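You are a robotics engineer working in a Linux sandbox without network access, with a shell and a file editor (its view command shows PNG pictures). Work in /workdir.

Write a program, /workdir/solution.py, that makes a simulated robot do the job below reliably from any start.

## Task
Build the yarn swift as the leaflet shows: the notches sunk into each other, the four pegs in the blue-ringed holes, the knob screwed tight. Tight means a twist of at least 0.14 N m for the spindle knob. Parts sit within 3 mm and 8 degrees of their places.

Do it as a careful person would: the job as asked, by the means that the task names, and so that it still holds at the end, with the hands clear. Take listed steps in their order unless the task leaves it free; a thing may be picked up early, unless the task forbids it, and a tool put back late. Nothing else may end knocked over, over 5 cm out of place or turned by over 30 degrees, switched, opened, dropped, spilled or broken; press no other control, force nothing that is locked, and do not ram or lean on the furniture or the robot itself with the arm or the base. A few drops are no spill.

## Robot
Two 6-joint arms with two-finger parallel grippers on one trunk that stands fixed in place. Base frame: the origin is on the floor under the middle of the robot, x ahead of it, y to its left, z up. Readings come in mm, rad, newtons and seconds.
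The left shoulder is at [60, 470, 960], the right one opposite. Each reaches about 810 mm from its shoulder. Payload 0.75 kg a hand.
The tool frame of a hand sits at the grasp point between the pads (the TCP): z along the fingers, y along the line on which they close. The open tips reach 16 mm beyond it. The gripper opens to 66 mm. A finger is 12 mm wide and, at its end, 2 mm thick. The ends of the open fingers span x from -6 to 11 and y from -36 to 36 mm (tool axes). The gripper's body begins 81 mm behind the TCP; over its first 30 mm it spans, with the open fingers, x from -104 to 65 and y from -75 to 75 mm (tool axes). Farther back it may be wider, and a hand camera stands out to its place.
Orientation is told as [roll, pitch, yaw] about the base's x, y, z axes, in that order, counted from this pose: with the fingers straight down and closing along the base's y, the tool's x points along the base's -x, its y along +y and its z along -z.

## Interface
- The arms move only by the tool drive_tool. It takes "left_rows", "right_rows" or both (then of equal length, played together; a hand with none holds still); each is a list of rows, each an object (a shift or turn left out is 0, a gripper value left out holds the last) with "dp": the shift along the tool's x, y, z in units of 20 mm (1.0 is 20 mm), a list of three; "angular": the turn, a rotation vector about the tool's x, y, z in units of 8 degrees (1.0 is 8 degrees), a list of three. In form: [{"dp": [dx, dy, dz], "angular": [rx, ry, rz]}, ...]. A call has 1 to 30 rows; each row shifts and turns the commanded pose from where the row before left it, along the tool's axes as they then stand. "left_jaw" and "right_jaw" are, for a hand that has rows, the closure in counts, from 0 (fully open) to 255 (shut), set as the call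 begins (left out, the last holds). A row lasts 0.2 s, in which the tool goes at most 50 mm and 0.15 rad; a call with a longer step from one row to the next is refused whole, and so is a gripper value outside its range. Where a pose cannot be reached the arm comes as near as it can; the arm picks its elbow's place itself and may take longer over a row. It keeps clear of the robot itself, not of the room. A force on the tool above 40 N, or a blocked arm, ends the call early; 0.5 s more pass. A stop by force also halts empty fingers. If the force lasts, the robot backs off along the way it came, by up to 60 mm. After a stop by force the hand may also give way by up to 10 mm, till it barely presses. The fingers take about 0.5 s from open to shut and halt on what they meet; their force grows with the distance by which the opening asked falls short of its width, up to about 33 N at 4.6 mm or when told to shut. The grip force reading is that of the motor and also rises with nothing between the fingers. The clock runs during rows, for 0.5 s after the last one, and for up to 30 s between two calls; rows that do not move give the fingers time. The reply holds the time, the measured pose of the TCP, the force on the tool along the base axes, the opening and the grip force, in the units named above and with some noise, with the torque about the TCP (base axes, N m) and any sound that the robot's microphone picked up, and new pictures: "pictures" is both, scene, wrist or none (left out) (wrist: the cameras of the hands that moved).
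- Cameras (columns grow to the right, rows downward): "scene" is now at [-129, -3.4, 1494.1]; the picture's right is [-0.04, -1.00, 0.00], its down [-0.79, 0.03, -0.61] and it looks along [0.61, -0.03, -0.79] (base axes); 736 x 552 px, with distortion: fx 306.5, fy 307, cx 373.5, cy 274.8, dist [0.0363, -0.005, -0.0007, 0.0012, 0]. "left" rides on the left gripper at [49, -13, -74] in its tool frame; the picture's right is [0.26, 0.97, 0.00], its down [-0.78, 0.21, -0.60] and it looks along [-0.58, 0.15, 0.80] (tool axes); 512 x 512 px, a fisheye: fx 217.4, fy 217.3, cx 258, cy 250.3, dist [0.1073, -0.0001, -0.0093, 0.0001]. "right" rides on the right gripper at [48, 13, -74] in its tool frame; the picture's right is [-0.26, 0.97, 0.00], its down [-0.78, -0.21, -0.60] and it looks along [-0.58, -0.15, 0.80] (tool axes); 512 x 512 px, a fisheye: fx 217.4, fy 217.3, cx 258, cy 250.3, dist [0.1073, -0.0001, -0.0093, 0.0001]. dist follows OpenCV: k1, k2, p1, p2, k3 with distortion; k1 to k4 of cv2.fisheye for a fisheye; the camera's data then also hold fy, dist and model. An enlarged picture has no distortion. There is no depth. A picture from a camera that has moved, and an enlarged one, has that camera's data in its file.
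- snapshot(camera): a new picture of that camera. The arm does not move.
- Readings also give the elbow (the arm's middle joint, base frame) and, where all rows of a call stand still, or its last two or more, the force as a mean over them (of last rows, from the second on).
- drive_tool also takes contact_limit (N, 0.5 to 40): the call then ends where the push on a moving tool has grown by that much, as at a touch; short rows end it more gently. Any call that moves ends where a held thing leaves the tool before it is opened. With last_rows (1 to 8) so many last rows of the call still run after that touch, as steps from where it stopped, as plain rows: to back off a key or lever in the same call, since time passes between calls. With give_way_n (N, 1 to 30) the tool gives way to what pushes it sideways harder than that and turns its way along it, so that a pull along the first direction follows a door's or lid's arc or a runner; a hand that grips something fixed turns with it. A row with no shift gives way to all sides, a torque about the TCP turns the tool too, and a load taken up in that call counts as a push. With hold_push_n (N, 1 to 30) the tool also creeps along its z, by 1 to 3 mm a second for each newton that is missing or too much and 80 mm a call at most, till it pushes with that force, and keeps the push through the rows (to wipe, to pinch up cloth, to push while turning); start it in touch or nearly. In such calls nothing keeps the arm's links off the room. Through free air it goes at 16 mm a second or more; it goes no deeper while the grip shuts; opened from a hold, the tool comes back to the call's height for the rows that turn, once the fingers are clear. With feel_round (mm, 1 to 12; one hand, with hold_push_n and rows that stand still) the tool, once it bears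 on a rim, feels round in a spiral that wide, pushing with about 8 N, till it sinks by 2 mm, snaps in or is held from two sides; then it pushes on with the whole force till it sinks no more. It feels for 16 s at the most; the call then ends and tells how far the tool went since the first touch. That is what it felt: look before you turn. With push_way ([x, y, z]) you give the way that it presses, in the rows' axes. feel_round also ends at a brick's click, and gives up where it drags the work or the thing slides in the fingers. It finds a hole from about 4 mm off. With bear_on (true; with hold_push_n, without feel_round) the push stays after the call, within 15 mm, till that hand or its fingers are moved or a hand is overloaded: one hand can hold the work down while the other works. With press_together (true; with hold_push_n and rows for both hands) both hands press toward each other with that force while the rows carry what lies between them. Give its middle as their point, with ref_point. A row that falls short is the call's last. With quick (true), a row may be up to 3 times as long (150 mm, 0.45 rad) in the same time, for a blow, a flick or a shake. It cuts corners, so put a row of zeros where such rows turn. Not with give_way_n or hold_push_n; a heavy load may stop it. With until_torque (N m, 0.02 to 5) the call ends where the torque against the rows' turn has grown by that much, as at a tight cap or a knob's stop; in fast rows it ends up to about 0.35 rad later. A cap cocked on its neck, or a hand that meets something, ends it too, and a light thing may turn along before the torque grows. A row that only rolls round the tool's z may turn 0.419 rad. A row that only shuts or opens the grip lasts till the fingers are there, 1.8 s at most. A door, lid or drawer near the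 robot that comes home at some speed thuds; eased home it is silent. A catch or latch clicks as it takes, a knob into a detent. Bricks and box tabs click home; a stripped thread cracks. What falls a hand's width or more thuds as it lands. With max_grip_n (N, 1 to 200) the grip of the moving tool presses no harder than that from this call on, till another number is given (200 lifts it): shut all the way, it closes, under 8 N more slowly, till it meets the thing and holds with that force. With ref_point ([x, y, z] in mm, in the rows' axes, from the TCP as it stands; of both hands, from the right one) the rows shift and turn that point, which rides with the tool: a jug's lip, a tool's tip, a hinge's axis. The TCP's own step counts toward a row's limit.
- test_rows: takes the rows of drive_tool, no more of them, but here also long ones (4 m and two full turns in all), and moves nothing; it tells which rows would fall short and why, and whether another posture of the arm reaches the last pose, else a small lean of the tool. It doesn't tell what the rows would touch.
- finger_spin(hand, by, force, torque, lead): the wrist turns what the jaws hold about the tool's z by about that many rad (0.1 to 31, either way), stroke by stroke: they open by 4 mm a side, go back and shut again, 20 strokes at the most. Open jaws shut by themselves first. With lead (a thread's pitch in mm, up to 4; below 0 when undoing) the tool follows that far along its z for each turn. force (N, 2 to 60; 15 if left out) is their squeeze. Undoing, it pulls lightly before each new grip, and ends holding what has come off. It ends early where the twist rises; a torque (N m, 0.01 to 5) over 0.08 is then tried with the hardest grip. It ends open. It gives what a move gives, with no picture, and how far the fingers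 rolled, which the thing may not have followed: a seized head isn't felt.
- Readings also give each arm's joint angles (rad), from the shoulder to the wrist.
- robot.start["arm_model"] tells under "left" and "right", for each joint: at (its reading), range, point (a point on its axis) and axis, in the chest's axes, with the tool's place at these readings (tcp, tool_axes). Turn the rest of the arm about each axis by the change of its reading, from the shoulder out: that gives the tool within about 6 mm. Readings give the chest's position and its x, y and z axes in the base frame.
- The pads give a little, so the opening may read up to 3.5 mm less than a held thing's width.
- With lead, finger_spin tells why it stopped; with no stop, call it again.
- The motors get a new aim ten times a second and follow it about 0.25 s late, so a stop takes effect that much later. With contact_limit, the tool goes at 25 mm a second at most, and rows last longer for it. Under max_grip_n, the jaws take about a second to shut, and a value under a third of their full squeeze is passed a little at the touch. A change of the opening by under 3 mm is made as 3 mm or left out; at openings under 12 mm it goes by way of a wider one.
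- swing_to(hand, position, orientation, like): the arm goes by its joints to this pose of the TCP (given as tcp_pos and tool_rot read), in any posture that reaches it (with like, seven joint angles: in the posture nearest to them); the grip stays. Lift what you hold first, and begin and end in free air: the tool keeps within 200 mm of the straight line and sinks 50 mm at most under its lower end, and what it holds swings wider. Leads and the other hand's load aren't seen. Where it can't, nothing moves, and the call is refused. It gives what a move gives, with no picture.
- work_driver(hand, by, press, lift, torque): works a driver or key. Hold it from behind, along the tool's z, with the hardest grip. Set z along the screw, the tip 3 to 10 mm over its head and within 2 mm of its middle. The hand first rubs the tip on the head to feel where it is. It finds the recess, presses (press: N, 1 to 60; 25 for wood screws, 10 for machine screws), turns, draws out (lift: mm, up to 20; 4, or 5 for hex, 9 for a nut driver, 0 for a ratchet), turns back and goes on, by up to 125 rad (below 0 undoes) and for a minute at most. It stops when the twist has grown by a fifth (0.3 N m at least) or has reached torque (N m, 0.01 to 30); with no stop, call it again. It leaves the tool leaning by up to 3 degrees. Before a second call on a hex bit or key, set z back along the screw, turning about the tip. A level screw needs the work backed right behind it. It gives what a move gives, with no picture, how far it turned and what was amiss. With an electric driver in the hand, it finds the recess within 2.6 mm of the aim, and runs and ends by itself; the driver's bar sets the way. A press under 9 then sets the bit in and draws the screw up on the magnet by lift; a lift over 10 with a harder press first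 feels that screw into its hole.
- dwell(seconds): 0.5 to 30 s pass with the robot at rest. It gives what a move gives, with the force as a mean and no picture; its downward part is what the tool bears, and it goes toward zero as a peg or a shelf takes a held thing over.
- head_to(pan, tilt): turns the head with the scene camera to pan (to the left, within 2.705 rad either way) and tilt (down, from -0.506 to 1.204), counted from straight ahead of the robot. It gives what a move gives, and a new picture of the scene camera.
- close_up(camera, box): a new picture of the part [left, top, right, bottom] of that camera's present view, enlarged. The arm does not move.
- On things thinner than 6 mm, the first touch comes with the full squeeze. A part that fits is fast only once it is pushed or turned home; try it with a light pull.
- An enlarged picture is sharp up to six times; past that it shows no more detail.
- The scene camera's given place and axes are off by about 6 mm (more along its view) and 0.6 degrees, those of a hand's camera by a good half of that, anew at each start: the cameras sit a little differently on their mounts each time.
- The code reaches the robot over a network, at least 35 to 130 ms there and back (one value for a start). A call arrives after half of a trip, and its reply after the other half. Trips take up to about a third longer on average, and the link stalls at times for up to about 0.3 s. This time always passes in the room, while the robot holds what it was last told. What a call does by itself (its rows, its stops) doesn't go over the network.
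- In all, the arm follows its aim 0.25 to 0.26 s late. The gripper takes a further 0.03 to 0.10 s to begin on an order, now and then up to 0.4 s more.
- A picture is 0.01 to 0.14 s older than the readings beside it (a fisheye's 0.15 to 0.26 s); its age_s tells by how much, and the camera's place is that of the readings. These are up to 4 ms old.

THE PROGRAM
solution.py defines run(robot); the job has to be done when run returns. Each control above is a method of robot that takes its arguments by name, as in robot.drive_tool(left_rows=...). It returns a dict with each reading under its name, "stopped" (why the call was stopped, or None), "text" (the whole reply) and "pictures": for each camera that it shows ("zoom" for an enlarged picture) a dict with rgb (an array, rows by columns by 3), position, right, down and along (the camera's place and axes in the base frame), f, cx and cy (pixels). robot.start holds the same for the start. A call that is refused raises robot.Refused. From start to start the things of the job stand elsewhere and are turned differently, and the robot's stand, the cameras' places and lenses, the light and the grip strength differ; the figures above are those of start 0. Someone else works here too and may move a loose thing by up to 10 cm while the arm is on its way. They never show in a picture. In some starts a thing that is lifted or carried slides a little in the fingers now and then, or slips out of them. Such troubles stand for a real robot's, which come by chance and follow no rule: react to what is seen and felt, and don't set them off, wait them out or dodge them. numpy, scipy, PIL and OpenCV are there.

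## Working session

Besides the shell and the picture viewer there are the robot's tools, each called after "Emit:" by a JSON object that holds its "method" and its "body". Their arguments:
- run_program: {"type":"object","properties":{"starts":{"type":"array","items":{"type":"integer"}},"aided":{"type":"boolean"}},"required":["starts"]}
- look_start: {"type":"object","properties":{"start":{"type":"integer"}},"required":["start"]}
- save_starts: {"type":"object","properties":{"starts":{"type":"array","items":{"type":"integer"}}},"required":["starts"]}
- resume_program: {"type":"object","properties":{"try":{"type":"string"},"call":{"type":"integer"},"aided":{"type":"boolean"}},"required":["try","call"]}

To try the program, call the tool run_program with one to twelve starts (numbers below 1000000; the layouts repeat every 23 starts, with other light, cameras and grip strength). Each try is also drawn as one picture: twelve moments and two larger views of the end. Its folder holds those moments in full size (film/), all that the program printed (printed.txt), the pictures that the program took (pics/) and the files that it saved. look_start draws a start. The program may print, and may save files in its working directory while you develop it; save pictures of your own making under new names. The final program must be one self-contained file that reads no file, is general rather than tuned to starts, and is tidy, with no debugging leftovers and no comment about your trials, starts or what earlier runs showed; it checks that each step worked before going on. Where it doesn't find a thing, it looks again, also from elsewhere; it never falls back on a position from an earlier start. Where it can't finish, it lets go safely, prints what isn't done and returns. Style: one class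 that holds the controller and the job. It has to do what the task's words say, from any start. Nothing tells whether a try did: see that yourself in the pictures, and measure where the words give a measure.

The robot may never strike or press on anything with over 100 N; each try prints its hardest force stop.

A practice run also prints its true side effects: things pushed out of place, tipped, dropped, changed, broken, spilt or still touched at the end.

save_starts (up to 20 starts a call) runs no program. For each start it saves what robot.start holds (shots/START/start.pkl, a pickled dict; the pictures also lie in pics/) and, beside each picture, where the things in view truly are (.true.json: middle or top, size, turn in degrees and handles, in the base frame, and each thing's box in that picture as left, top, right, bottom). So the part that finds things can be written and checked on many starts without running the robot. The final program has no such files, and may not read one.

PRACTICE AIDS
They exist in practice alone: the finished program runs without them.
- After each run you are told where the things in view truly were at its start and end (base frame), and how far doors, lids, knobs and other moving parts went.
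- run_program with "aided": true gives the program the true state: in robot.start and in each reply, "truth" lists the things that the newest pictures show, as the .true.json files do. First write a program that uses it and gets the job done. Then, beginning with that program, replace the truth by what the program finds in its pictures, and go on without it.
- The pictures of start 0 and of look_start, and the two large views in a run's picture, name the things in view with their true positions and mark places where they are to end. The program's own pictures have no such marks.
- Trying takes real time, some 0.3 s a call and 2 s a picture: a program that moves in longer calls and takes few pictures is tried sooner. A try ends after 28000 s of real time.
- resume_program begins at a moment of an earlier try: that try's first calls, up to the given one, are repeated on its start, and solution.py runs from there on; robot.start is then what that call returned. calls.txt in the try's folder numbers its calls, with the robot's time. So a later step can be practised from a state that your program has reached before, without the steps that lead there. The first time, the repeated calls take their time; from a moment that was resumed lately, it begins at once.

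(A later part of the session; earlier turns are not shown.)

```bash
cd /workdir && sed -n 290,534p src/e_job.py
```

```text
        eye = world(picture['camera'])[:3, 3]
        for rest, (length, width, height) in rests_of(part)[:None if self.done else 1]:
            look, seen, _ = plan_view(picture, TABLE + height / 2)
            chance = likeness(look, list(LOOKS)[part.solids[0].material]) * seen
            chance *= picture['camera'] is not self.head or self.on_table(GRID, -10)
            cells = chance > 0.1
            chance[cells] *= trace(self.scenery(), eye, unit(GRID[cells] + (TABLE + height / 2) * UP - eye))[2] < 0
            count = 2 if part is self.foot or is_stick(part) else 12 if tilt_of(rest) > 1 and not is_bar(part) else 1
            yaws = np.arange(count) * 2 * np.pi / count
            for score, place in patches(chance, length, width, 5 if self.done and tilt_of(rest) < 1 else 3):
                for level in (place @ flat(0, 0, TABLE, yaw) for yaw in yaws):
                    places.append((score, None, level @ rest))
                    raised = perch(level, length, eye, self.things())
                    if raised[2, 3] > TABLE + 4 and tilt_of(raised) < 0.45:
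                        places.append((score - 0.05, None, raised @ rest))
        return places

    def seek(self, picture):
        """Looks for the missing parts all over a picture."""
        for name in [name for name in SEEK_ORDER if name in self.missing]:
            part = self.parts[name]
            if part.parent is not None and part.parent.name in self.missing or self.block.name in self.missing and is_stick(part):
                continue
            best = (0.0, part.parent, part.pose)
            places = self.places_for(picture, part)
            self.missing.remove(name)
            for score, part.parent, part.pose in places:
                match = self.locate(picture, part)[0]
                if match > 0.6 and room(balls_of(part), [self.leaflet])[0] > -12:
                    best = max(best, (match + score - 0.2 * (tilt_of(part.pose) > 1), part.parent, part.pose),
                               key=lambda option: option[0])
            score, part.parent, part.pose = best
            if not score:
                self.missing.add(name)
            elif self.done and is_bar(part) and part.parent is None:
                self.unsure.add(name)
            elif part is self.block and self.parts['post'].parent is None and 'post' in self.missing:
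                self.find_sticks(picture)
                return self.seek(picture)

    def find_sticks(self, picture):
        """Finds which holes of the block hold the pegs and the post."""
        holes = [flat(k * BLOCK_PITCH, 0, 8) for k in range(-2, 3)]
        shafts = np.array([carry(self.block.pose @ hole, np.outer(np.arange(30, 90, 5), UP)) for hole in holes])
        look = looks_of(sample(picture['balanced'], project(picture, carry(inverse(world(picture['camera'])), shafts))[0]))
        red = likeness(look, 'red').mean(1).argmax()
        for stick, hole in zip(filter(is_stick, self.parts.values()), [holes.pop(red)] + holes):
            stick.parent, stick.pose = self.block, hole
            self.missing.discard(stick.name)

    def survey(self):
        """Checks with the scene camera that every part is where the model has it, and looks for those that are not."""
        picture = self.scene_picture()
        if self.table is None:
            self.find_table(picture)
            self.seek(picture)
        if 'lower arm' in self.done and self.foot.name not in self.missing:
            self.follow_turns(picture)
        for part in self.things() if self.done else ():
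            if part.parent is None:
                self.follow_shift(picture, part)
        free = [(part, sliding(part, 8) if part.parent is None else self.play(part)) for part in self.things()]
        priors = [part.pose for part, _ in free]
        tally = fit([picture], self.scenery(), [(self.head, doubt_of(5, 7, 0.01, 0.01))] + free, (6, 3, 2, 2))[0]
        for (part, _), prior in zip(free, priors):
            count, found = tally[part.name]
            if found < 0.55 * count - 4 and not self.holder(part):
                part.pose = prior
                if part.parent is None or is_stick(part):
                    self.missing.add(part.name)
        self.seek(picture)
        return picture

    def follow_shift(self, picture, part):
        """Finds a bar or the block after a shift along its length, which leaves its sides in place. Tells whether so."""
        if not (is_bar(part) or part is self.block) or ends_match(picture, self.scenery(), part) > 0.6:
            return False
        before, options = part.pose, []
        for part.pose in spread(before, (100, 25), 0, 0, 0, 0, 0):
            share, match = self.locate(picture, part)[0], ends_match(picture, self.scenery(), part)
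            options.append((min(share, match) > 0.7, share + match, part.pose))
        found, _, pose = max(options, key=lambda option: option[:2])
        part.pose = pose if found and abs((inverse(before) @ pose)[0, 3]) > 5 else before
        return part.pose is not before

    def follow_turns(self, picture):
        """Finds how far the feet and the mounted arms have each turned about the spindle."""
        cross, before = self.parts['lower arm'], self.foot.pose
        attach(cross, None)
        search(picture, self.scenery(), self.foot, spread(before, (6, 3), (6, 3), 0, 0, 0, (0.75, 0.025)))
        if self.locate(picture, self.foot)[0] < 0.6 or np.linalg.norm((self.foot.pose - before)[:3, 3]) > 20:
            self.foot.pose = before
        before = flat(*SEATS[cross.name][1][:3, 3], yaw_of(cross.pose) - yaw_of(self.foot.pose))
        cross.parent, cross.pose = self.foot, before
        found = self.locate(picture, cross)[0] > 0.5
        cross.pose = flat(0, 0, before[2, 3], yaw_of(cross.pose)) if found else before

    def look(self, arm, loose=None, picture=None):
        """Fits the hand and the parts to a picture of its camera and learns the arm's errors from it.

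        loose is a part that may have moved more than usual. Returns, per part, the share of its borders found."""
        picture = picture or self.snapshot(arm)
        keep = np.r_[np.ones(24), np.full(6, error_terms(arm, arm.joints)[4])]
        arm.errors, arm.seen_at = arm.errors * keep.reshape(5, 6), arm.joints
        arm.doubt = arm.doubt * np.outer(keep, keep) + np.diag((1.03 - keep ** 2) * (np.arange(30) >= 24)
                                                              * ERROR_SIGMAS.ravel() ** 2)
        arm.hand.pose = expected = true_pose(arm, arm.joints)
        slopes, bodies = error_slopes(arm), self.scenery()
        doubt = slopes @ arm.doubt @ slopes.T
        free = [(arm.hand, doubt)] + [(part, sliding(part, 4.5) if part is loose else self.play(part))
                                      for part in self.things()]
        priors = [arm.hold if node is arm.held else node.pose for node, _ in free]
        if np.trace(doubt[3:, 3:]) > 0.03 ** 2:
            turns = spread(np.eye(4), 0, 0, 0, (0.18, 0.02), (0.18, 0.02), (0.15, 0.03))
            search(picture, bodies, arm.hand, [expected @ arm.camera.pose @ turn @ inverse(arm.camera.pose)
                                               for turn in turns], 4)
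        tally, covariance = fit([picture], bodies, free, (14, 7, 3, 2), priors)
        shares = {name: found / max(count, 10) for name, (count, found) in tally.items()}
        count, found = sum((tally[part.name] for part in self.things(arm.hand)), np.zeros(2))
        agrees = found > 0.5 * count + 10
        for (node, _), prior in zip(free[1:], priors[1:]):
            unseen = shares[node.name] < 0.4 and not any(child.parent is node for child in self.things())
            if unseen or not (agrees or node is arm.held):
                node.pose = prior
        if agrees:
            gain = arm.doubt @ slopes.T @ np.linalg.inv(doubt)
            arm.errors = arm.errors + (gain @ twist_of(inverse(expected) @ arm.hand.pose)).reshape(5, 6)
            arm.doubt = arm.doubt - gain @ (doubt - covariance[:6, :6]) @ gain.T
        arm.hand.pose = true_pose(arm, arm.joints)
        if arm.held:
            self.follow_slide(arm, picture, shares[arm.held.name])
        return shares

    def fit_held_stick(self, arm, picture):
        """Fits a peg or the post that may have sunk or swung in the fingers. Returns the share of its borders found."""
        part, options = arm.held, []
        starts = [(arm.hold, 2, 0.04)] + [(arm.hold @ flat(0, 0, -sunk), 4, 0) for sunk in range(-6, 15, 2)]
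        starts += [(swung @ rigid(-PINCH) @ arm.hold, 3, 0) for swung in spread(rigid(PINCH), 0, 0, 0, 0, (0.15, 0.05), 0)]
        for part.pose, reach, merit in starts:
            count, found = fit([picture], self.scenery(), [(part, self.play(part))], (reach, 2))[0][part.name]
            merit += 0 if is_peg(part) else 0.4 * top_contrast(picture, part)
            merit -= 0.02 * min(np.hypot(*(inverse(arm.hold) @ part.pose)[:2, 3]), 3)
            options.append((found / max(count, 10), merit, part.pose))
        share, _, part.pose = max(options, key=lambda option: option[0] + option[1])
        return share

    def follow_slide(self, arm, picture, share):
        """Takes the held part's place in the fingers anew if it has slid."""
        part = arm.held
        if is_stick(part):
            share = self.fit_held_stick(arm, picture)
        fitted = part.pose
        if share < 0.6 and self.locate(picture, part)[0] < max(share + 0.14, 0.5):
            part.pose = fitted
        self.follow_shift(picture, part)
        slide = twist_of(inverse(rigid(PINCH)) @ part.pose @ inverse(arm.hold) @ rigid(PINCH))
        if np.linalg.norm(slide / (2.5, 2.5, 2.5, 0.045, 0.045, 0.045)) > 1:
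            arm.hold = part.pose

    def watch(self, arm, part):
        """A look at a part that may have been pushed a little. Returns the picture and the share of its borders found."""
        picture, root = self.snapshot(arm), lineage(part)[-1]
        shares = self.look(arm, root, picture)
        if root is self.foot and 'lower arm' in self.done and min(shares[root.name], shares.get(part.name, 0)) < 0.45:
            self.follow_turns(picture)
            shares = self.look(arm, root, picture)
        return picture, shares.get(part.name, 0)

    def look_at(self, arm, part):
        """A look that has to show this part."""
        picture, share = self.watch(arm, part)
        if self.follow_shift(picture, lineage(part)[-1]):
            raise Setback(f'the {part.name} has been moved')
        if share < 0.45:
            if is_stick(part) and self.locate(picture, part)[0] > 0.6:
                return
            if part.parent is None and part is not self.foot:
                self.missing.add(part.name)
                self.seek(picture)
            raise Setback(f'the {part.name} is not where it was')

    def view_from(self, arm, pose):
        self.park(self.other(arm))
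        self.travel(arm, pose, FULL_GAP)
        return self.snapshot(arm)

    def look_for_missing(self):
        """Looks with the hands' cameras for the parts that the scene camera does not find."""
        for arm, viewpoint in itertools.product(self.arms, CORNER_VIEWPOINTS + VIEWPOINTS):
            if self.missing and not self.is_holding():
                picture = self.view_from(arm, lookout(arm, *viewpoint))
                self.look(arm, picture=picture)
                self.seek(picture)

    def inspect(self, bar):
        """Looks closely at a bar that may have fallen, to learn on which side it lies."""
        self.unsure.discard(bar.name)
        place, options = bar.pose, []
        across = unit(np.cross(UP, place[:3, 0]))
        views = np.array([tool_pose(carry(place, bar.top / 2 * UP), heading * DEG, lean * DEG) @ flat(0, 0, -distance)
                          for heading in range(0, 360, 20) for lean in (20, 40) for distance in (100, 170)])
        cost = np.array([self.effort(arm, views, None, FULL_GAP) for arm in self.arms])
        hand, view = np.unravel_index((cost + views[:, 2, 3] / 70 + 2 * np.abs(views[:, :3, 1] @ across)).argmin(), cost.shape)
        arm = self.arms[hand]
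        picture = self.view_from(arm, views[view])
        self.missing.add(bar.name)
        self.look(arm, picture=picture)
        self.missing.remove(bar.name)
        for quarters, aside in itertools.product(range(4), (0, -14, 14)):
            pose = place @ rolled(bar, quarters)
            lift = (np.abs(pose[2, 1:3]) - np.abs(place[2, 1:3])) @ (width_of(bar), bar.top) / 2
            if bar is not self.foot or pose[2, 2] > -0.5:
                bar.pose = moved(pose, aside * across + lift * UP)
                share, count = self.locate(picture, bar)
                options.append(((share - 0.7) * count, bar.pose))
        evidence, pose = max(options, key=lambda option: option[0])
        bar.pose = pose if evidence > 0 else place

    def calibrate(self, arm):
        """Learns how the camera sits on the hand and how the arm errs."""
        mount = doubt_of(4, 4, 0.005, 0.005)
        for viewpoint in VIEWPOINTS:
            picture, before = self.view_from(arm, lookout(arm, *viewpoint)), arm.camera.pose
            if np.trace(mount) > 9:
                search(picture, arm.fingers, arm.camera,
                       [moved(arm.mount, shift) for shift in itertools.product(np.arange(-12, 13, 1.5), repeat=3)])
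            tally, covariance = fit([picture], arm.fingers, [(arm.camera, mount)], (5, 3, 2), [before])
            if tally['finger'][1] > 0.6 * tally['finger'][0]:
                mount = covariance
            else:
                arm.camera.pose = before
            self.look(arm, picture=picture)

    def sits(self, picture, part):
        """Whether a part is seen on its seat; if so the model puts it right there, else where it is seen."""
        seat = part.pose
        share, count = self.locate(picture, part)
        off = inverse(seat) @ part.pose
        height, lean = (1.5, min(2.2 + self.setbacks[part.name] / 2, 6)) if is_peg(part) else (2.8, 6)
        if count < 15 or share > 0.45 and off[2, 3] < height and tilt_of(off) < lean * DEG:
            part.pose = flat(*seat[:3, 3], yaw_of(part.pose if part.name == 'lower arm' and count >= 15 else seat))
            return True
        if share <= 0.45:
            part.pose = seat
        return False
```

```bash
cd /workdir && cat dev/pegs.py; cat dev/exp.py; python dev/pegs.py 090; python dev/pegs.py 088; python dev/pegs.py 084
```

```text
import re,sys,glob,numpy as np
rows=[]
for r in sorted(sum((glob.glob(f'runs/{p}_*') for p in sys.argv[1:]),[])):
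    rel=None; tw=0; F=None; lean=None
    for l in open(r+'/out.txt'):
        if 'TAKE peg' in l: tw=0; lean=l.split('z [')[1].strip()[:-1]; moves=0
        if 'TWIST' in l: tw+=1; moves=0
        if ' move ' in l and lean: moves+=1; F=re.search(r'F \[([^]]*)',l)[1]
        m=re.search(r'RELEASE (peg \d) \[([^]]*)',l)
        if m: rel=m[1],m[2],F,moves
        m=re.search(r'locate peg \d \w+ arm \[([^]]*)\] \[([^]]*)',l)
        if m and rel:
            v=np.array(m[2].split(),float); rows.append((np.hypot(*v[3:5]),r[14:],rel,tw,lean,m[1],m[2])); rel=None
rows.sort(key=lambda r:-r[0])
for r in rows[:12]: print('%.1f'%r[0],*r[1:])
print(len(rows),'twists>1:',[(r[1],r[2][0],r[3],round(r[0],1)) for r in rows if r[3]>1])


import pickle, time, os, traceback
from PIL import Image
np.set_printoptions(precision=2, suppress=True, linewidth=220)
def overlay(pic,bodies,s=1.5,reach=2):
    e=expected_edges(pic,bodies,narrow=8); off,cl=measure_edges(pic,e,reach)
    im=cv2.resize(pic['rgb'],None,fx=s,fy=s,interpolation=cv2.INTER_CUBIC).copy()
    for p,o,c in zip(e.pixels,off,cl):
        col=(0,255,255) if c>0.2 and abs(o)<1.3 else ((255,0,255) if c>0.2 else (255,0,0))
        cv2.circle(im,tuple(int(round(v)) for v in (p+0.5)*s-0.5),1,col,-1)
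    return im
def F(v,n=1): return '['+' '.join(f'{x:.{n}f}' for x in v)+']'
def six(T): return F(twist_of(T)*[1,1,1,57.3,57.3,57.3])
class Spy:
    def __init__(s,robot): s.r=robot; s.n=0; s.start=robot.start; s.Refused=robot.Refused; s.truth=None; s.last=robot.start
    def __getattr__(s,name):
        def call(**k):
            s.n+=1; r=getattr(s.r,name)(**k)
            if r.get('truth'): s.truth=r['truth']
            if 'left_tcp_pos' in r: s.last=r
            odd=[l[:220] for l in r.get('text','').split('\n') if l.strip() and not l.startswith(('left_','right_','chest','head','t:','left j','right j','stops so far'))]
            if odd and name in ('drive_tool','swing_to','test_rows'): log('  !',name,odd)
            return r
        return call
OUT=None; SPY=None; PICS=True
def log(*a): print(f'[{SPY.n}]',*a,file=OUT,flush=True)
class Dev(SwiftBuilder):
    def look(s,arm,loose=None,picture=None):
        picture=picture or s.snapshot(arm); before=arm.hand.pose; P={p.name:p.pose for p in s.things()}
        r=super().look(arm,loose,picture)
        names=[p.name for p in (loose,arm.held) if p and p.name in P]
        if s.parts['lower arm'].parent is s.foot and 'lower arm' in P: names.append('lower arm')
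        log('look',arm.side,'hand',six(inverse(before)@arm.hand.pose),*[f'| {n} {r[n]:.2f} {six(inverse(P[n])@s.parts[n].pose)}' for n in dict.fromkeys(names)],'' if names else {n:round(float(v),2) for n,v in r.items() if v>0})
        if PICS: Image.fromarray(overlay(picture,s.scenery())).save(f'o{SPY.n:03d}.jpg',quality=85)
        return r
    def locate(s,picture,part):
        p=part.pose; r=super().locate(picture,part)
        if r[0]>0.45 or part.parent is not None: log('  locate',part.name,part.parent and part.parent.name,F(r,2),six(inverse(p)@part.pose),'at',F(world(part)[:3,3],0))
        return r
    def survey(s):
        pic=super().survey(); log('SURVEY missing',s.missing,'cpu',round(time.process_time()))
        if PICS: Image.fromarray(overlay(pic,s.scenery(),1)).save(f's{SPY.n:03d}.jpg',quality=85)
        return pic
    def state(s,arm,tag,goal=None):
        r=SPY.last; h=arm.side
        log(tag,'' if goal is None else F(np.r_[arm.hand.pose[:3,3]-goal[:3,3],turn_of(arm.hand.pose@inverse(goal))*57.3]),'F',F(r[h+'_wrist_force'],0),'gap',arm.gap,*(['h',F((inverse(s.goal())@world(arm.held))[:3,3])] if arm.held and getattr(s,'goal',None) else []))
    def move(s,arm,goal,**k):
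        r=super().move(arm,goal,**k); s.state(arm,'  move',goal); return r
    def lower(s,arm,parent,seat,entry):
        s.goal=lambda:world(parent)@seat; n=SPY.n
        try: super().lower(arm,parent,seat,entry)
        finally: s.goal=None; log('LOWERED',SPY.n-n,'calls')
    def travel(s,arm,goal,gap=None):
        super().travel(arm,goal,gap); s.state(arm,'travel',goal)
    def set_gap(s,arm,gap):
        r=super().set_gap(arm,gap); s.state(arm,'  gap'); return r
    def grasp(s,part,plan):
        if plan.cost<1e9: log('TAKE',part.name,plan.arm.side,'cost',round(plan.cost,1),'at',F(carry(plan.grip,PINCH),0),'z',F(plan.grip[:3,2],2),'cpu',round(time.process_time()))
        r=super().grasp(part,plan)
        if r[2]<np.linalg.norm(r): log('WAY',F(r))
        return r
    def stroke(s,arm,*a,**k):
        r=super().stroke(arm,*a,**k); log('  stroke',a[1:],'q6',round(arm.joints[5],2),'tcp',F((inverse(world(s.foot))@arm.hand.pose)[:3,3]),'M',SPY.last[arm.side+'_moment'][2],'F',SPY.last[arm.side+'_wrist_force'][2]); return r
    def press_home(s,*a):
        r=super().press_home(*a); log('PRESSED',round(r,1)); return r
    def follow_turns(s,pic):
        f=s.foot.pose; super().follow_turns(pic); log('TURNS',six(inverse(f)@s.foot.pose),round(yaw_of(s.parts['lower arm'].pose)/DEG,1))
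    def inspect(s,bar):
        z=bar.pose[2,:3]; super().inspect(bar); log('INSPECT',bar.name,F(z),'->',F(bar.pose[2,:3]))
    def twist(s,arm,place): log('TWIST'); super().twist(arm,place)
    def follow_slide(s,arm,*a):
        h=arm.hold; super().follow_slide(arm,*a)
        if arm.hold is not h: log('SLIDE',arm.held.name,six(rigid(-PINCH)@arm.hold@inverse(h)@rigid(PINCH)))
    def release(s,arm,parent):
        part=arm.held
        if parent: log('RELEASE',part.name,six(inverse(world(parent)@SEATS[part.name][1])@world(part)))
        super().release(arm,parent)
    def choose_site(s):
        t=time.process_time(); r=super().choose_site(); log('SITE',six(r),'from',six(s.foot.pose),round(time.process_time()-t,1)); return r
    def choose_spot(s,part,*a):
        t=time.process_time(); r=super().choose_spot(part,*a); log('SPOT',part.name,round(r.cost,1),six(r.spot) if r.cost<1e9 else '',round(time.process_time()-t,1)); return r
    def do(s,step):
        keep(s,f'c{SPY.n}'); log('STEP',step,'t',SPY.last['t'])
        try: super().do(step)
        except Exception as e: log('SETBACK',repr(e),'' if isinstance(e,Setback) else traceback.format_exc()[-600:]); raise
    def recover(s):
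        keep(s,f'c{SPY.n}'); log('RECOVER')
        try: super().recover()
        except Exception as e: log('SETBACK',repr(e),'' if isinstance(e,Setback) else traceback.format_exc()[-600:]); raise
    def leave(s):
        super().leave(); log('END',[k for k in STEPS if k not in s.done],'t',SPY.last['t'],'cpu',round(time.process_time()),'arms',round(yaw_of(s.parts['lower arm'].pose)/DEG,1))
    def zoom(s,point,size=60):
        w=s.robot.snapshot(camera='scene')['pictures']['scene']; u,v=project(w,carry(inverse(s.head.pose),[point]))[0][0]
        z=s.robot.close_up(camera='scene',box=[u-size,v-size*.75,u+size,v+size*.75])['pictures']['zoom']
        Image.fromarray(z['rgb']).save(f'z{SPY.n:03d}.jpg',quality=92)
def begin(robot):
    global OUT,SPY
    OUT=open('out.txt','w'); SPY=Spy(robot); return Dev(SPY)
def keep(b,name):
    if PICS: pickle.dump({k:v for k,v in b.__dict__.items() if k not in('robot','goal','troubles')},open(name+'.pkl','wb'))
def resume(robot,folder,n):
    global OUT,SPY
    OUT=open('out.txt','w'); SPY=Spy(robot); SPY.n=n; b=Dev.__new__(Dev); b.__dict__.update(pickle.load(open(f'/workdir/runs/{folder}/c{n}.pkl','rb'))); b.robot=SPY; b.troubles=(Setback,robot.Refused,ValueError)
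    for name,new in kit().items():
        old=b.parts[name]; old.__dict__.update({k:v for k,v in new.__dict__.items() if k not in('pose','parent')})
    b.__dict__.setdefault('homes',{}); b.__dict__.setdefault('misses',[]); b.__dict__.setdefault('setbacks',dict.fromkeys(STEPS,0)); b.__dict__.setdefault('unsure',set())
    for a in b.arms: a.__dict__.setdefault('forearm',frame('forearm', [box('unknown', -50, a.lengths[2] + 40, -50, 50, -50, 50)]))
    for a in b.arms: a.__dict__.setdefault('held_gap',a.gap)
    return b
def truth(b,arm,tag,*names):
    r=b.robot.snapshot(camera=arm.side if arm else 'scene')
    log('TRUTH',tag,*[f"| {t['name'][:10]} {F(t['centre'],0)} y{t['yaw']:.0f} t{t['tilt']}" for t in r.get('truth') or [] if any(n in t['name'] for n in names)])
def run(robot):
    begin(robot).build()
_eye_turn=eye_turn
def eye_turn(picture,post):
    r=_eye_turn(picture,post); log('EYE',round(r/DEG,1),'model yaw',round(yaw_of(world(post))/DEG,1))
    pickle.dump((dict(picture,camera=SimpleNamespace(pose=world(picture['camera']),parent=None)),world(post)),open(f'eye{SPY.n}.pkl','wb')); return r
_fs=SwiftBuilder.follow_shift
def _follow_shift(s,pic,part):
    if not (is_bar(part) or part is s.block): return False
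    m=ends_match(pic,s.scenery(),part); p=part.pose; r=_fs(s,pic,part)
    if m<0.55 and SPY: log('  ENDS',part.name,round(m,2),'SHIFTED '+six(inverse(p)@part.pose) if r else '')
    return r
SwiftBuilder.follow_shift=_follow_shift
1.4 1020 ('peg 2', '0.1 -0.0 -3.2 -1.7 -0.5 135.7', '3 2 -0', 1) 1 -0.20 -0.35 -0.91] cpu 4 0.96 76.00 -0.2 0.2 -1.3 0.4 -1.3 0.0
1.2 1019 ('peg 1', '1.5 0.0 -1.6 -1.7 0.6 -134.6', '-2 -5 2', 2) 1 -0.56 0.00 -0.83] cpu 4 0.96 69.00 -0.2 0.2 -0.5 -1.0 -0.7 -0.0
1.1 1014 ('peg 2', '-0.1 0.0 -3.8 0.3 -1.3 -44.9', '-3 -5 1', 1) 1 -0.41 0.00 -0.91] cpu 3 0.76 71.00 -0.2 -0.1 0.3 -0.7 0.8 -0.0
1.0 1017 ('peg 3', '-0.1 -0.0 -3.8 0.4 1.4 44.2', '-3 -5 2', 1) 1 -0.20 -0.35 -0.91] cpu 4 0.81 64.00 -0.2 -0.3 0.5 -1.0 0.1 0.0
1.0 1020 ('peg 4', '-0.1 -0.0 -2.4 -0.6 -1.9 45.8', '-4 -6 -0', 1) 1 -0.56 0.00 -0.83] cpu 5 0.99 77.00 -0.4 0.0 -0.6 -0.9 -0.4 -0.0
0.7 1014 ('peg 3', '0.1 -0.0 -3.6 1.9 0.7 135.5', '-4 -4 1', 1) 1 -0.54 -0.14 -0.83] cpu 4 0.96 84.00 0.2 0.5 -0.3 0.6 -0.4 0.0
0.6 1017 ('peg 4', '0.8 0.0 -2.8 0.5 -1.5 -46.3', '-4 -5 -1', 1) 1 -0.48 -0.28 -0.83] cpu 4 0.98 92.00 -0.3 -0.0 0.2 -0.5 0.4 0.0
0.6 1015 ('peg 3', '0.8 -0.0 -2.4 1.7 0.5 133.7', '4 7 -1', 2) 1 -0.48 -0.28 -0.83] cpu 3 0.98 90.00 0.0 0.4 -0.0 0.6 -0.2 -0.0
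0.6 1016 ('peg 4', '-0.1 -0.0 -2.4 -0.6 -1.4 45.1', '-3 -5 0', 1) 1 -0.54 -0.14 -0.83] cpu 6 0.93 80.00 -0.1 -0.3 0.1 0.2 0.6 -0.0
0.6 1017 ('peg 1', '-0.6 -0.0 -0.9 2.5 0.1 134.2', '2 4 -1', 1) 1 -0.20 -0.35 -0.91] cpu 3 0.99 73.00 0.8 0.2 -0.1 -0.2 -0.6 -0.0
0.6 1018 ('peg 4', '0.3 0.0 -3.5 -1.9 -1.0 135.3', '-4 -1 1', 1) 1 -0.20 -0.35 -0.91] cpu 4 0.91 88.00 0.3 -0.2 0.2 -0.5 -0.3 0.0
0.5 1017 ('peg 2', '-1.5 -0.0 -3.7 2.0 -0.4 -135.7', '-3 -5 0', 1) 1 -0.20 -0.35 -0.91] cpu 3 1.00 79.00 -0.2 -0.5 -0.6 0.5 0.2 -0.0
48 twists>1: [('1030', 'peg 3', 3, np.float64(0.4))]
2.0 1012 ('peg 1', '-0.6 -0.0 -0.9 2.4 0.3 133.1', '2 4 -1', 1) 1 -0.14 -0.54 -0.83] cpu 5 0.85 82.00 0.1 0.7 -0.6 2.0 0.2 -0.0
1.8 1008 ('peg 1', '-0.4 -0.0 -2.1 1.6 0.8 134.5', '-2 -4 1', 1) 1 -0.00 -0.56 -0.83] cpu 3 0.83 69.00 -0.1 -0.3 0.5 -1.2 1.4 0.0
1.7 1005 ('peg 3', '0.6 -0.0 -3.3 1.8 0.7 136.0', '-4 -5 1', 1) 1 -0.14 -0.54 -0.83] cpu 6 1.00 78.00 0.3 -0.1 -0.9 0.4 -1.7 0.0
1.2 1006 ('peg 1', '-0.0 -0.0 -1.0 0.4 1.6 45.6', '-2 -4 1', 1) 1 -0.29 -0.29 -0.91] cpu 3 1.00 75.00 -0.8 -0.4 -1.4 1.1 0.5 0.0
1.0 1006 ('peg 4', '0.3 -0.0 -2.8 -0.7 -1.7 46.2', '-4 -7 1', 1) 1 -0.56 0.00 -0.83] cpu 5 0.93 71.00 -0.0 -0.3 -0.6 -0.9 -0.5 -0.0
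1.0 1005 ('peg 2', '0.2 0.0 -0.9 0.3 -1.6 -45.9', '2 4 -1', 1) 1 -0.20 -0.35 -0.91] cpu 6 0.99 68.00 0.6 -0.1 -0.8 0.9 -0.4 -0.0
0.9 1003 ('peg 3', '0.6 -0.0 -2.6 -1.9 0.5 -134.3', '-3 -6 0', 1) 1 -0.56 0.00 -0.83] cpu 4 0.98 81.00 0.2 -0.6 -0.5 -0.8 -0.4 -0.0
0.9 1002 ('peg 3', '0.4 0.0 -2.5 1.0 1.6 46.6', '2 3 -2', 1) 1 -0.20 -0.35 -0.91] cpu 4 0.91 76.00 0.2 -0.3 0.7 -0.3 0.8 0.0
0.7 1009 ('peg 1', '0.0 0.0 -3.6 0.5 1.5 44.8', '-4 -4 2', 1) 1 -0.18 -0.67 -0.72] cpu 3 0.96 106.00 0.1 -0.2 0.1 -0.6 -0.3 -0.0
0.6 1002 ('peg 4', '-0.2 0.0 -3.2 0.8 -1.6 -46.2', '-5 -4 0', 1) 1 -0.35 -0.20 -0.91] cpu 4 0.99 71.00 -0.1 0.2 -0.4 0.6 -0.1 0.0
0.6 1005 ('peg 4', '0.0 -0.0 -2.3 -0.5 -1.7 43.7', '1 3 -1', 1) 1 -0.20 -0.35 -0.91] cpu 6 0.93 71.00 0.1 0.5 -0.3 0.6 0.0 0.0
0.6 1006 ('peg 2', '0.3 -0.0 -1.5 0.3 -1.6 -46.0', '2 5 -1', 1) 1 -0.20 -0.35 -0.91] cpu 4 0.93 76.00 0.5 0.0 -0.8 0.4 -0.4 0.0
44 twists>1: []
4.1 196 ('peg 3', '-0.4 0.0 -3.8 -0.3 1.5 -45.3', '-3 -5 0', 1) 3 0.35 0.20 -0.91] cpu 4 0.77 86.00 0.1 -0.0 0.3 1.8 3.7 0.0
2.4 203 ('peg 1', '0.8 0.0 -2.9 1.3 0.9 135.4', '-2 -5 1', 1) 1 -0.00 -0.56 -0.83] cpu 4 0.89 56.00 0.3 -0.1 -1.2 1.4 -2.0 0.0
1.7 196 ('peg 3', '-0.3 0.0 -3.4 0.2 1.1 -0.7', '2 -4 -0', 2) 2 0.39 -0.11 -0.91] cpu 5 0.98 81.00 -0.5 -0.2 0.1 1.0 1.4 0.0
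1.4 198 ('peg 3', '0.1 -0.0 -0.8 -2.0 0.7 -133.5', '-4 -6 1', 1) 1 -0.56 0.00 -0.83] cpu 4 0.97 78.00 -0.3 -0.1 -0.7 -1.2 -0.7 0.0
0.9 201 ('peg 2', '0.5 0.0 -3.3 -1.5 -1.0 136.7', '3 2 -0', 1) 1 -0.20 -0.35 -0.91] cpu 5 1.00 77.00 0.3 0.2 -0.5 0.3 -0.9 0.0
0.9 207 ('peg 2', '-0.5 0.0 -3.2 -1.8 -0.8 133.6', '-3 -1 0', 1) 1 -0.20 -0.35 -0.91] cpu 7 0.89 82.00 0.3 -0.4 0.5 -0.9 -0.2 0.0
0.6 199 ('peg 1', '-0.3 0.0 -3.5 -0.5 1.5 -45.0', '3 2 -0', 1) 1 -0.29 -0.29 -0.91] cpu 4 0.99 81.00 -0.6 0.2 0.1 0.1 0.6 -0.0
0.6 205 ('peg 3', '0.1 -0.0 -3.3 -2.2 0.6 -134.2', '-3 -3 2', 2) 1 -0.35 0.20 -0.91] cpu 5 0.96 77.00 -0.2 0.2 0.1 0.0 0.6 0.0
0.5 196 ('peg 2', '0.3 0.0 -3.1 0.7 -1.3 -46.0', '-5 -4 0', 1) 1 -0.20 -0.35 -0.91] cpu 4 0.97 74.00 0.1 0.0 -0.7 0.5 0.0 -0.0
0.5 199 ('peg 3', '-0.4 -0.0 -3.2 1.9 0.8 134.7', '-3 -3 1', 1) 1 -0.48 -0.28 -0.83] cpu 5 0.99 96.00 -0.2 0.0 0.3 -0.4 0.3 0.0
0.4 199 ('peg 4', '0.7 -0.0 -2.0 -0.6 -1.5 44.4', '2 4 -0', 1) 1 -0.29 -0.29 -0.91] cpu 5 0.98 83.00 0.4 -0.2 0.2 -0.4 -0.2 0.0
0.4 203 ('peg 2', '-0.1 -0.0 -3.6 -0.7 -1.3 43.6', '1 3 0', 1) 1 -0.20 -0.35 -0.91] cpu 4 0.95 82.00 -0.1 -0.1 -0.3 0.4 0.2 0.0
50 twists>1: [('196', 'peg 3', 3, np.float64(4.1)), ('196', 'peg 3', 2, np.float64(1.7)), ('203', 'peg 1', 2, np.float64(0.2))]
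```

```bash
cd /workdir && awk '/STEP peg 3/,/STEP post/' runs/090_start1030/out.txt | cut -c1-230; ls runs/090_start1030 | head -80 | tr '\n' ' '
```

```text
[375] STEP peg 3 t 710.5
[375] TAKE peg 3 right cost 0.5 at [0 -0 52] z [-0.41 0.00 -0.91] cpu 56
[376] travel [0.5 -3.1 -0.5 -0.2 0.2 -0.2] F [1 1 2] gap 38.4
[377] look right hand [0.2 -0.0 0.5 -0.0 -0.0 0.0] | block 1.00 [-0.3 -0.4 0.0 0.0 -0.0 -0.1] | lower arm 0.00 [0.0 0.0 0.0 0.0 0.0 0.0] 
[378]   move [-0.7 1.0 -4.0 0.0 0.2 0.1] F [2 0 1] gap 38.4
[379]   move [0.7 1.4 4.0 0.0 -0.1 0.1] F [0 1 -2] gap 38.4
[380]   move [0.1 0.6 2.0 0.1 -0.1 -0.1] F [-0 -0 1] gap 38.4
[381] look right hand [-0.0 0.0 -0.0 0.0 -0.0 -0.0] | block 1.00 [0.3 0.0 -0.0 -0.0 -0.0 -0.0] | lower arm 0.00 [0.0 0.0 0.0 0.0 0.0 0.0] 
[382]   move [0.4 -0.4 -0.2 0.0 -0.0 -0.1] F [1 2 1] gap 38.4
[384]   move [0.1 0.2 -2.2 0.1 0.1 0.1] F [1 1 -2] gap 12.6
[385] look right hand [0.0 0.1 -0.2 -0.0 0.0 -0.0] | peg 3 0.88 [0.5 -0.1 0.0 -0.1 -0.5 0.0] | lower arm 0.00 [0.0 0.0 0.0 0.0 0.0 0.0] 
[386] travel [-0.7 -2.2 -1.0 -0.2 -0.1 0.1] F [2 1 1] gap 12.4 h [2.5 0.3 35.0]
[387] look right hand [0.0 0.0 0.1 -0.0 -0.1 0.0] | long foot 0.82 [0.2 -0.3 0.0 -0.0 -0.0 0.0] | peg 3 0.88 [-0.5 0.2 -0.2 0.0 0.1 -0.0] | lower arm 0.97 [0.2 0.2 0.0 -0.0 0.0 0.1] 
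[388]   move [-0.4 -1.1 0.1 -0.3 0.1 0.3] F [-1 -0 2] gap 12.4 h [1.5 -0.0 20.1]
[389]   move [0.3 -0.7 -1.6 -0.4 0.1 -0.0] F [-2 -4 1] gap 12.4 h [1.0 0.5 18.4]
[390]   move [1.8 0.8 3.4 0.3 -0.3 -0.3] F [2 5 -2] gap 12.4 h [-1.8 1.6 23.4]
[391]   move [-0.0 0.1 0.2 0.2 0.2 -0.3] F [0 0 1] gap 12.4 h [-0.2 -0.3 20.2]
[392]   move [1.8 0.5 0.1 -0.0 -0.4 0.1] F [1 1 1] gap 12.4 h [-1.2 1.9 14.3]
[393]   move [1.7 0.4 0.7 0.3 -0.3 0.2] F [0 0 3] gap 12.4 h [-1.4 1.6 9.0]
[394]   move [2.9 1.7 6.4 0.7 -0.5 -0.0] F [1 -0 6] gap 12.4 h [-3.4 2.3 6.5]
[394] TWIST
[395]   move [0.4 -0.4 -0.5 0.2 -0.1 -0.1] F [-3 -5 0] gap 12.4 h [0.0 0.5 2.0]
[395] TWIST
[396]   move [0.8 0.4 1.1 0.2 -0.1 0.1] F [-2 -3 2] gap 12.4 h [-0.9 0.6 -1.0]
[397]   move [0.7 1.1 3.4 0.2 -0.7 0.2] F [-0 1 2] gap 12.4 h [-1.8 0.9 -3.1]
[397] LOWERED 12 calls
[397] TWIST
[398]   move [1.2 0.1 0.2 0.5 -0.0 -0.0] F [-2 -4 1] gap 12.4
[398] RELEASE peg 3 [-0.0 0.0 -2.8 1.3 0.8 135.7]
[400]   gap  F [0 4 -1] gap 25.6
[401]   move [-0.6 0.5 1.0 0.2 0.1 -0.1] F [1 2 -2] gap 25.6
[402] look right hand [0.1 -0.1 0.2 0.0 0.0 -0.0] | long foot 1.00 [0.1 -0.3 0.0 0.0 0.0 -0.4] | lower arm 0.93 [-0.0 0.1 -0.0 -0.0 0.0 -0.1] 
[402]   locate peg 3 upper arm [0.94 80.00] [-0.2 0.1 -0.5 -0.4 -0.2 0.0] at [340 73 792]
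[402] STEP peg 4 t 761.1
[402] TAKE peg 4 right cost 0.5 at [0 0 52] z [-0.29 -0.29 -0.91] cpu 60
[404] travel [2.8 -1.9 1.7 0.2 -0.3 -0.4] F [0 1 1] gap 38.4
[405] look right hand [-0.0 0.0 -0.2 0.0 0.0 -0.0] | block 1.00 [-0.9 -0.6 0.0 -0.0 -0.0 -0.1] | lower arm 0.00 [0.0 0.0 0.0 0.0 0.0 0.0] 
[406]   move [1.5 0.2 -0.1 0.1 0.0 -0.2] F [1 0 1] gap 38.4
[407]   move [0.4 -0.2 -0.0 -0.1 -0.3 0.2] F [4 1 -1] gap 38.4
[408] look right hand [-0.0 0.0 0.0 0.0 0.0 -0.0] | block 1.00 [0.3 0.5 -0.0 -0.0 0.0 0.0] | lower arm 0.00 [0.0 0.0 0.0 0.0 0.0 0.0] 
[409]   move [-0.5 1.3 0.6 -0.0 -0.1 -0.0] F [1 0 2] gap 38.4
[410]   move [-0.7 1.4 -0.6 0.2 0.3 0.5] F [-3 0 1] gap 38.4
[411]   move [0.1 0.2 -0.1 -0.0 -0.1 -0.1] F [-0 -0 -1] gap 38.4
[413]   move [0.1 -0.1 0.7 -0.1 0.1 -0.2] F [1 -1 -2] gap 12.4
[414] look right hand [0.1 -0.0 -0.1 -0.0 -0.0 0.0] | peg 4 0.89 [0.7 0.4 0.2 0.5 -0.8 -0.0] | lower arm 0.00 [0.0 0.0 0.0 0.0 0.0 0.0] 
[416] travel [0.4 -1.5 -0.4 -0.2 -0.4 -0.3] F [0 0 1] gap 12.4 h [1.3 1.3 35.6]
[417] look right hand [-0.2 0.0 -0.4 0.0 0.0 -0.0] | long foot 1.00 [0.5 0.3 -0.0 0.0 0.0 0.3] | peg 4 0.83 [-0.6 -0.3 0.1 -0.5 0.8 0.0] | lower arm 0.72 [-0.0 -0.3 -0.1 0.0 0.0 -0.2] 
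[418]   move [1.1 -0.4 -0.3 -0.2 -0.4 0.1] F [-2 -2 1] gap 12.4 h [0.0 1.6 19.6]
[419]   move [-0.6 -0.3 -0.1 -0.3 -0.0 0.3] F [0 0 -0] gap 12.4 h [0.8 -0.4 19.9]
[420]   move [-1.5 -0.4 -1.7 -0.2 0.5 -0.0] F [0 0 1] gap 12.4 h [1.4 -1.6 12.2]
[421]   move [-0.9 0.0 -0.2 -0.2 0.3 -0.3] F [-0 1 2] gap 12.4 h [0.6 -1.0 6.0]
[422]   move [0.3 -0.1 -0.1 -0.2 0.3 -0.2] F [1 1 2] gap 12.4 h [0.4 0.2 -3.1]
[422] LOWERED 8 calls
[422] TWIST
[423]   move [1.4 0.4 0.1 -0.2 0.2 -0.8] F [-3 -3 1] gap 12.4
[423] RELEASE peg 4 [-0.3 0.0 -2.9 -1.6 -1.0 133.6]
[425]   gap  F [3 3 -0] gap 25.4
[426]   move [-0.4 -0.3 0.8 -0.1 -0.0 -0.4] F [1 0 -3] gap 25.4
[427] look right hand [-0.1 -0.0 -0.1 -0.0 0.1 0.0] | long foot 1.00 [0.2 -0.0 -0.0 0.0 0.0 -0.1] | lower arm 0.92 [-0.1 -0.2 0.0 -0.1 -0.0 0.4] 
[427]   locate peg 4 upper arm [0.90 79.00] [0.4 -0.3 -0.2 0.2 -0.4 0.0] at [429 -129 793]
[427] STEP post t 807.9
c0.pkl c115.pkl c142.pkl c158.pkl c170.pkl c195.pkl c224.pkl c249.pkl c28.pkl c332.pkl c355.pkl c375.pkl c402.pkl c427.pkl c451.pkl c67.pkl calls.txt eye451.pkl film film.png o012.jpg o014.jpg o016.jpg o018.jpg o022.jpg o024.jpg o026.jpg o028.jpg o030.jpg o035.jpg o040.jpg o042.jpg o048.jpg o051.jpg o054.jpg o058.jpg o061.jpg o067.jpg o070.jpg o073.jpg o077.jpg o080.jpg o086.jpg o088.jpg o090.jpg o094.jpg o096.jpg o098.jpg o115.jpg o118.jpg o120.jpg o124.jpg o127.jpg o129.jpg o142.jpg o146.jpg o151.jpg o156.jpg o170.jpg o173.jpg o176.jpg o180.jpg o182.jpg o184.jpg o195.jpg o198.jpg o203.jpg o207.jpg o210.jpg o212.jpg o224.jpg o229.jpg o231.jpg o235.jpg o237.jpg o239.jpg o249.jpg o252.jpg o254.jpg o259.jpg 
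```

```bash
cd /workdir && cat dev/replay.py; cat dev/t40.py | head -40; ls runs/090_start1030 | tail -40 | tr '\n' ' '; ls runs/090_start1030/pics | tail -12; tail -12 runs/090_start1030/out.txt | cut -c1-200
```

```text
import sys,glob,json,re,os; sys.path.insert(0,'/workdir')
import solution
from solution import *
def pics_of(run):
    calls=[int(l.split()[0]) for l in open(run+'/calls.txt') if l.rstrip().endswith('snapshot')]
    files=sorted((f for f in glob.glob(run+'/pics/*.png') if re.search('(left|right).png',f) and not os.path.basename(f).startswith('000')),key=lambda f:int(os.path.basename(f).split('_')[0]))
    assert len(calls)==len(files),(run,len(calls),len(files))
    return dict(zip(calls,files))
def state(run,n):
    k=max(int(os.path.basename(f)[1:-4]) for f in glob.glob(run+'/c*.pkl') if int(os.path.basename(f)[1:-4])<n)
    b=SwiftBuilder.__new__(SwiftBuilder); b.__dict__.update(pickle.load(open(f'{run}/c{k}.pkl','rb')))
    for name,new in kit().items():
        old=b.parts[name]; old.__dict__.update({k:v for k,v in new.__dict__.items() if k not in('pose','parent')})
    for a in b.arms: a.__dict__.setdefault('forearm',frame('forearm', [box('unknown', -50, a.lengths[2] + 40, -50, 50, -50, 50)]))
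    return b
def load(b,f,gap):
    p=json.load(open(f[:-4]+'.json')); p['rgb']=np.array(Image.open(f).convert('RGB'))
    arm=b.arms['right' in f]; arm.joints=solve(arm,given_pose(p)@inverse(arm.mount)); arm.hand.pose=true_pose(arm,arm.joints); arm.gap=gap
    for blade,sign in zip(arm.fingers,(1,-1)): blade.pose=rigid((0,sign*gap/2,0))
    return arm,develop(p,arm.camera)
def takes(run):
    out=[];cur=None
    for l in open(run+'/out.txt'):
        m=re.match(r'\[(\d+)\] TAKE (peg \d|post) (\w+) .* z \[(\S+) (\S+) (\S+)\]',l)
        if m: cur=dict(n=int(m[1]),name=m[2],z=np.array([float(v) for v in m.groups()[3:]]),looks=[]); out.append(cur)
        elif 'TAKE' in l or 'LOWERED' in l: cur=None
        m=re.match(r'\[(\d+)\] look .*\| (peg \d|post) ',l)
        if m and cur: cur['looks'].append(int(m[1]))
    return [t for t in out if len(t['looks'])>=3]
def scene_of(b,run,n):
    calls=[int(l.split()[0]) for l in open(run+'/calls.txt') if l.rstrip().endswith('close_up')]
    files=sorted(glob.glob(run+'/pics/*zoom.png'),key=lambda f:int(os.path.basename(f).split('_')[0]))
    d=dict(zip(calls,files)); tiles=[]
    for k in (n-2,n-1,n):
        p=json.load(open(d[k][:-4]+'.json')); p['rgb']=np.array(Image.open(d[k]).convert('RGB')); tiles.append(p)
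    return develop(stitch(tiles),b.head)
from replay import *
b=state('../runs/088_start1007',258)
print(b.unsure,six(b.leaflet.pose)); bar=b.parts['lower arm']; print(six(bar.pose))
def vf(arm,pose):
    print(arm.side,F(pose[:3,3]),F(pose[:3,2],2),readings_for(arm,pose),arm.joints,b.clearance(arm,pose[None],66)); raise SystemExit
b.view_from=vf
b.inspect(bar)
o281.jpg o289.jpg o297.jpg o305.jpg o313.jpg o321.jpg o332.jpg o334.jpg o337.jpg o342.jpg o344.jpg o355.jpg o357.jpg o359.jpg o363.jpg o365.jpg o375.jpg o377.jpg o381.jpg o385.jpg o387.jpg o402.jpg o405.jpg o408.jpg o414.jpg o417.jpg o427.jpg o430.jpg o432.jpg o438.jpg o440.jpg o449.jpg o451.jpg out.txt pics printed.txt s009.jpg s168.jpg s457.jpg solution.py 497_right.json
497_right.png
499_right.json
499_right.png
502_scene.json
502_scene.png
503_zoom.json
503_zoom.png
504_zoom.json
504_zoom.png
505_zoom.json
505_zoom.png
[450]   move [0.0 -0.5 0.8 -0.0 -0.0 0.1] F [2 0 -2] gap 25.6
[451] look right hand [0.0 0.0 0.0 0.0 -0.0 0.0] | long foot 1.00 [0.1 -0.2 0.0 -0.0 -0.0 0.0] | lower arm 1.00 [0.0 -0.0 0.0 -0.0 -0.1 -0.1] 
[451] EYE 0.0 model yaw 160.2
[451] STEP final check t 850.5
[453] travel [2.0 -2.6 3.6 -0.5 0.0 -0.2] F [3 -2 0] gap 25.6
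[457]   locate long foot None [0.98 204.00] [-0.1 -2.0 0.0 -0.0 -0.0 -0.1] at [385 -28 740]
[457]   locate lower arm long foot [0.91 571.00] [-0.1 -0.1 0.0 -0.1 -0.1 -0.1] at [385 -28 790]
[457] TURNS [-0.1 1.0 0.0 -0.0 -0.0 -0.1] 44.4
[457]   locate peg 3 upper arm [1.00 40.00] [-0.4 -0.2 2.2 0.7 5.1 -0.0] at [340 73 794]
[457]   locate peg 3 None [0.52 52.00] [-0.0 -2.4 5.0 -2.3 0.0 -0.0] at [747 -669 747]
[457] SURVEY missing set() cpu 71
[457] END [] t 860.6 cpu 71 arms 44.5
```

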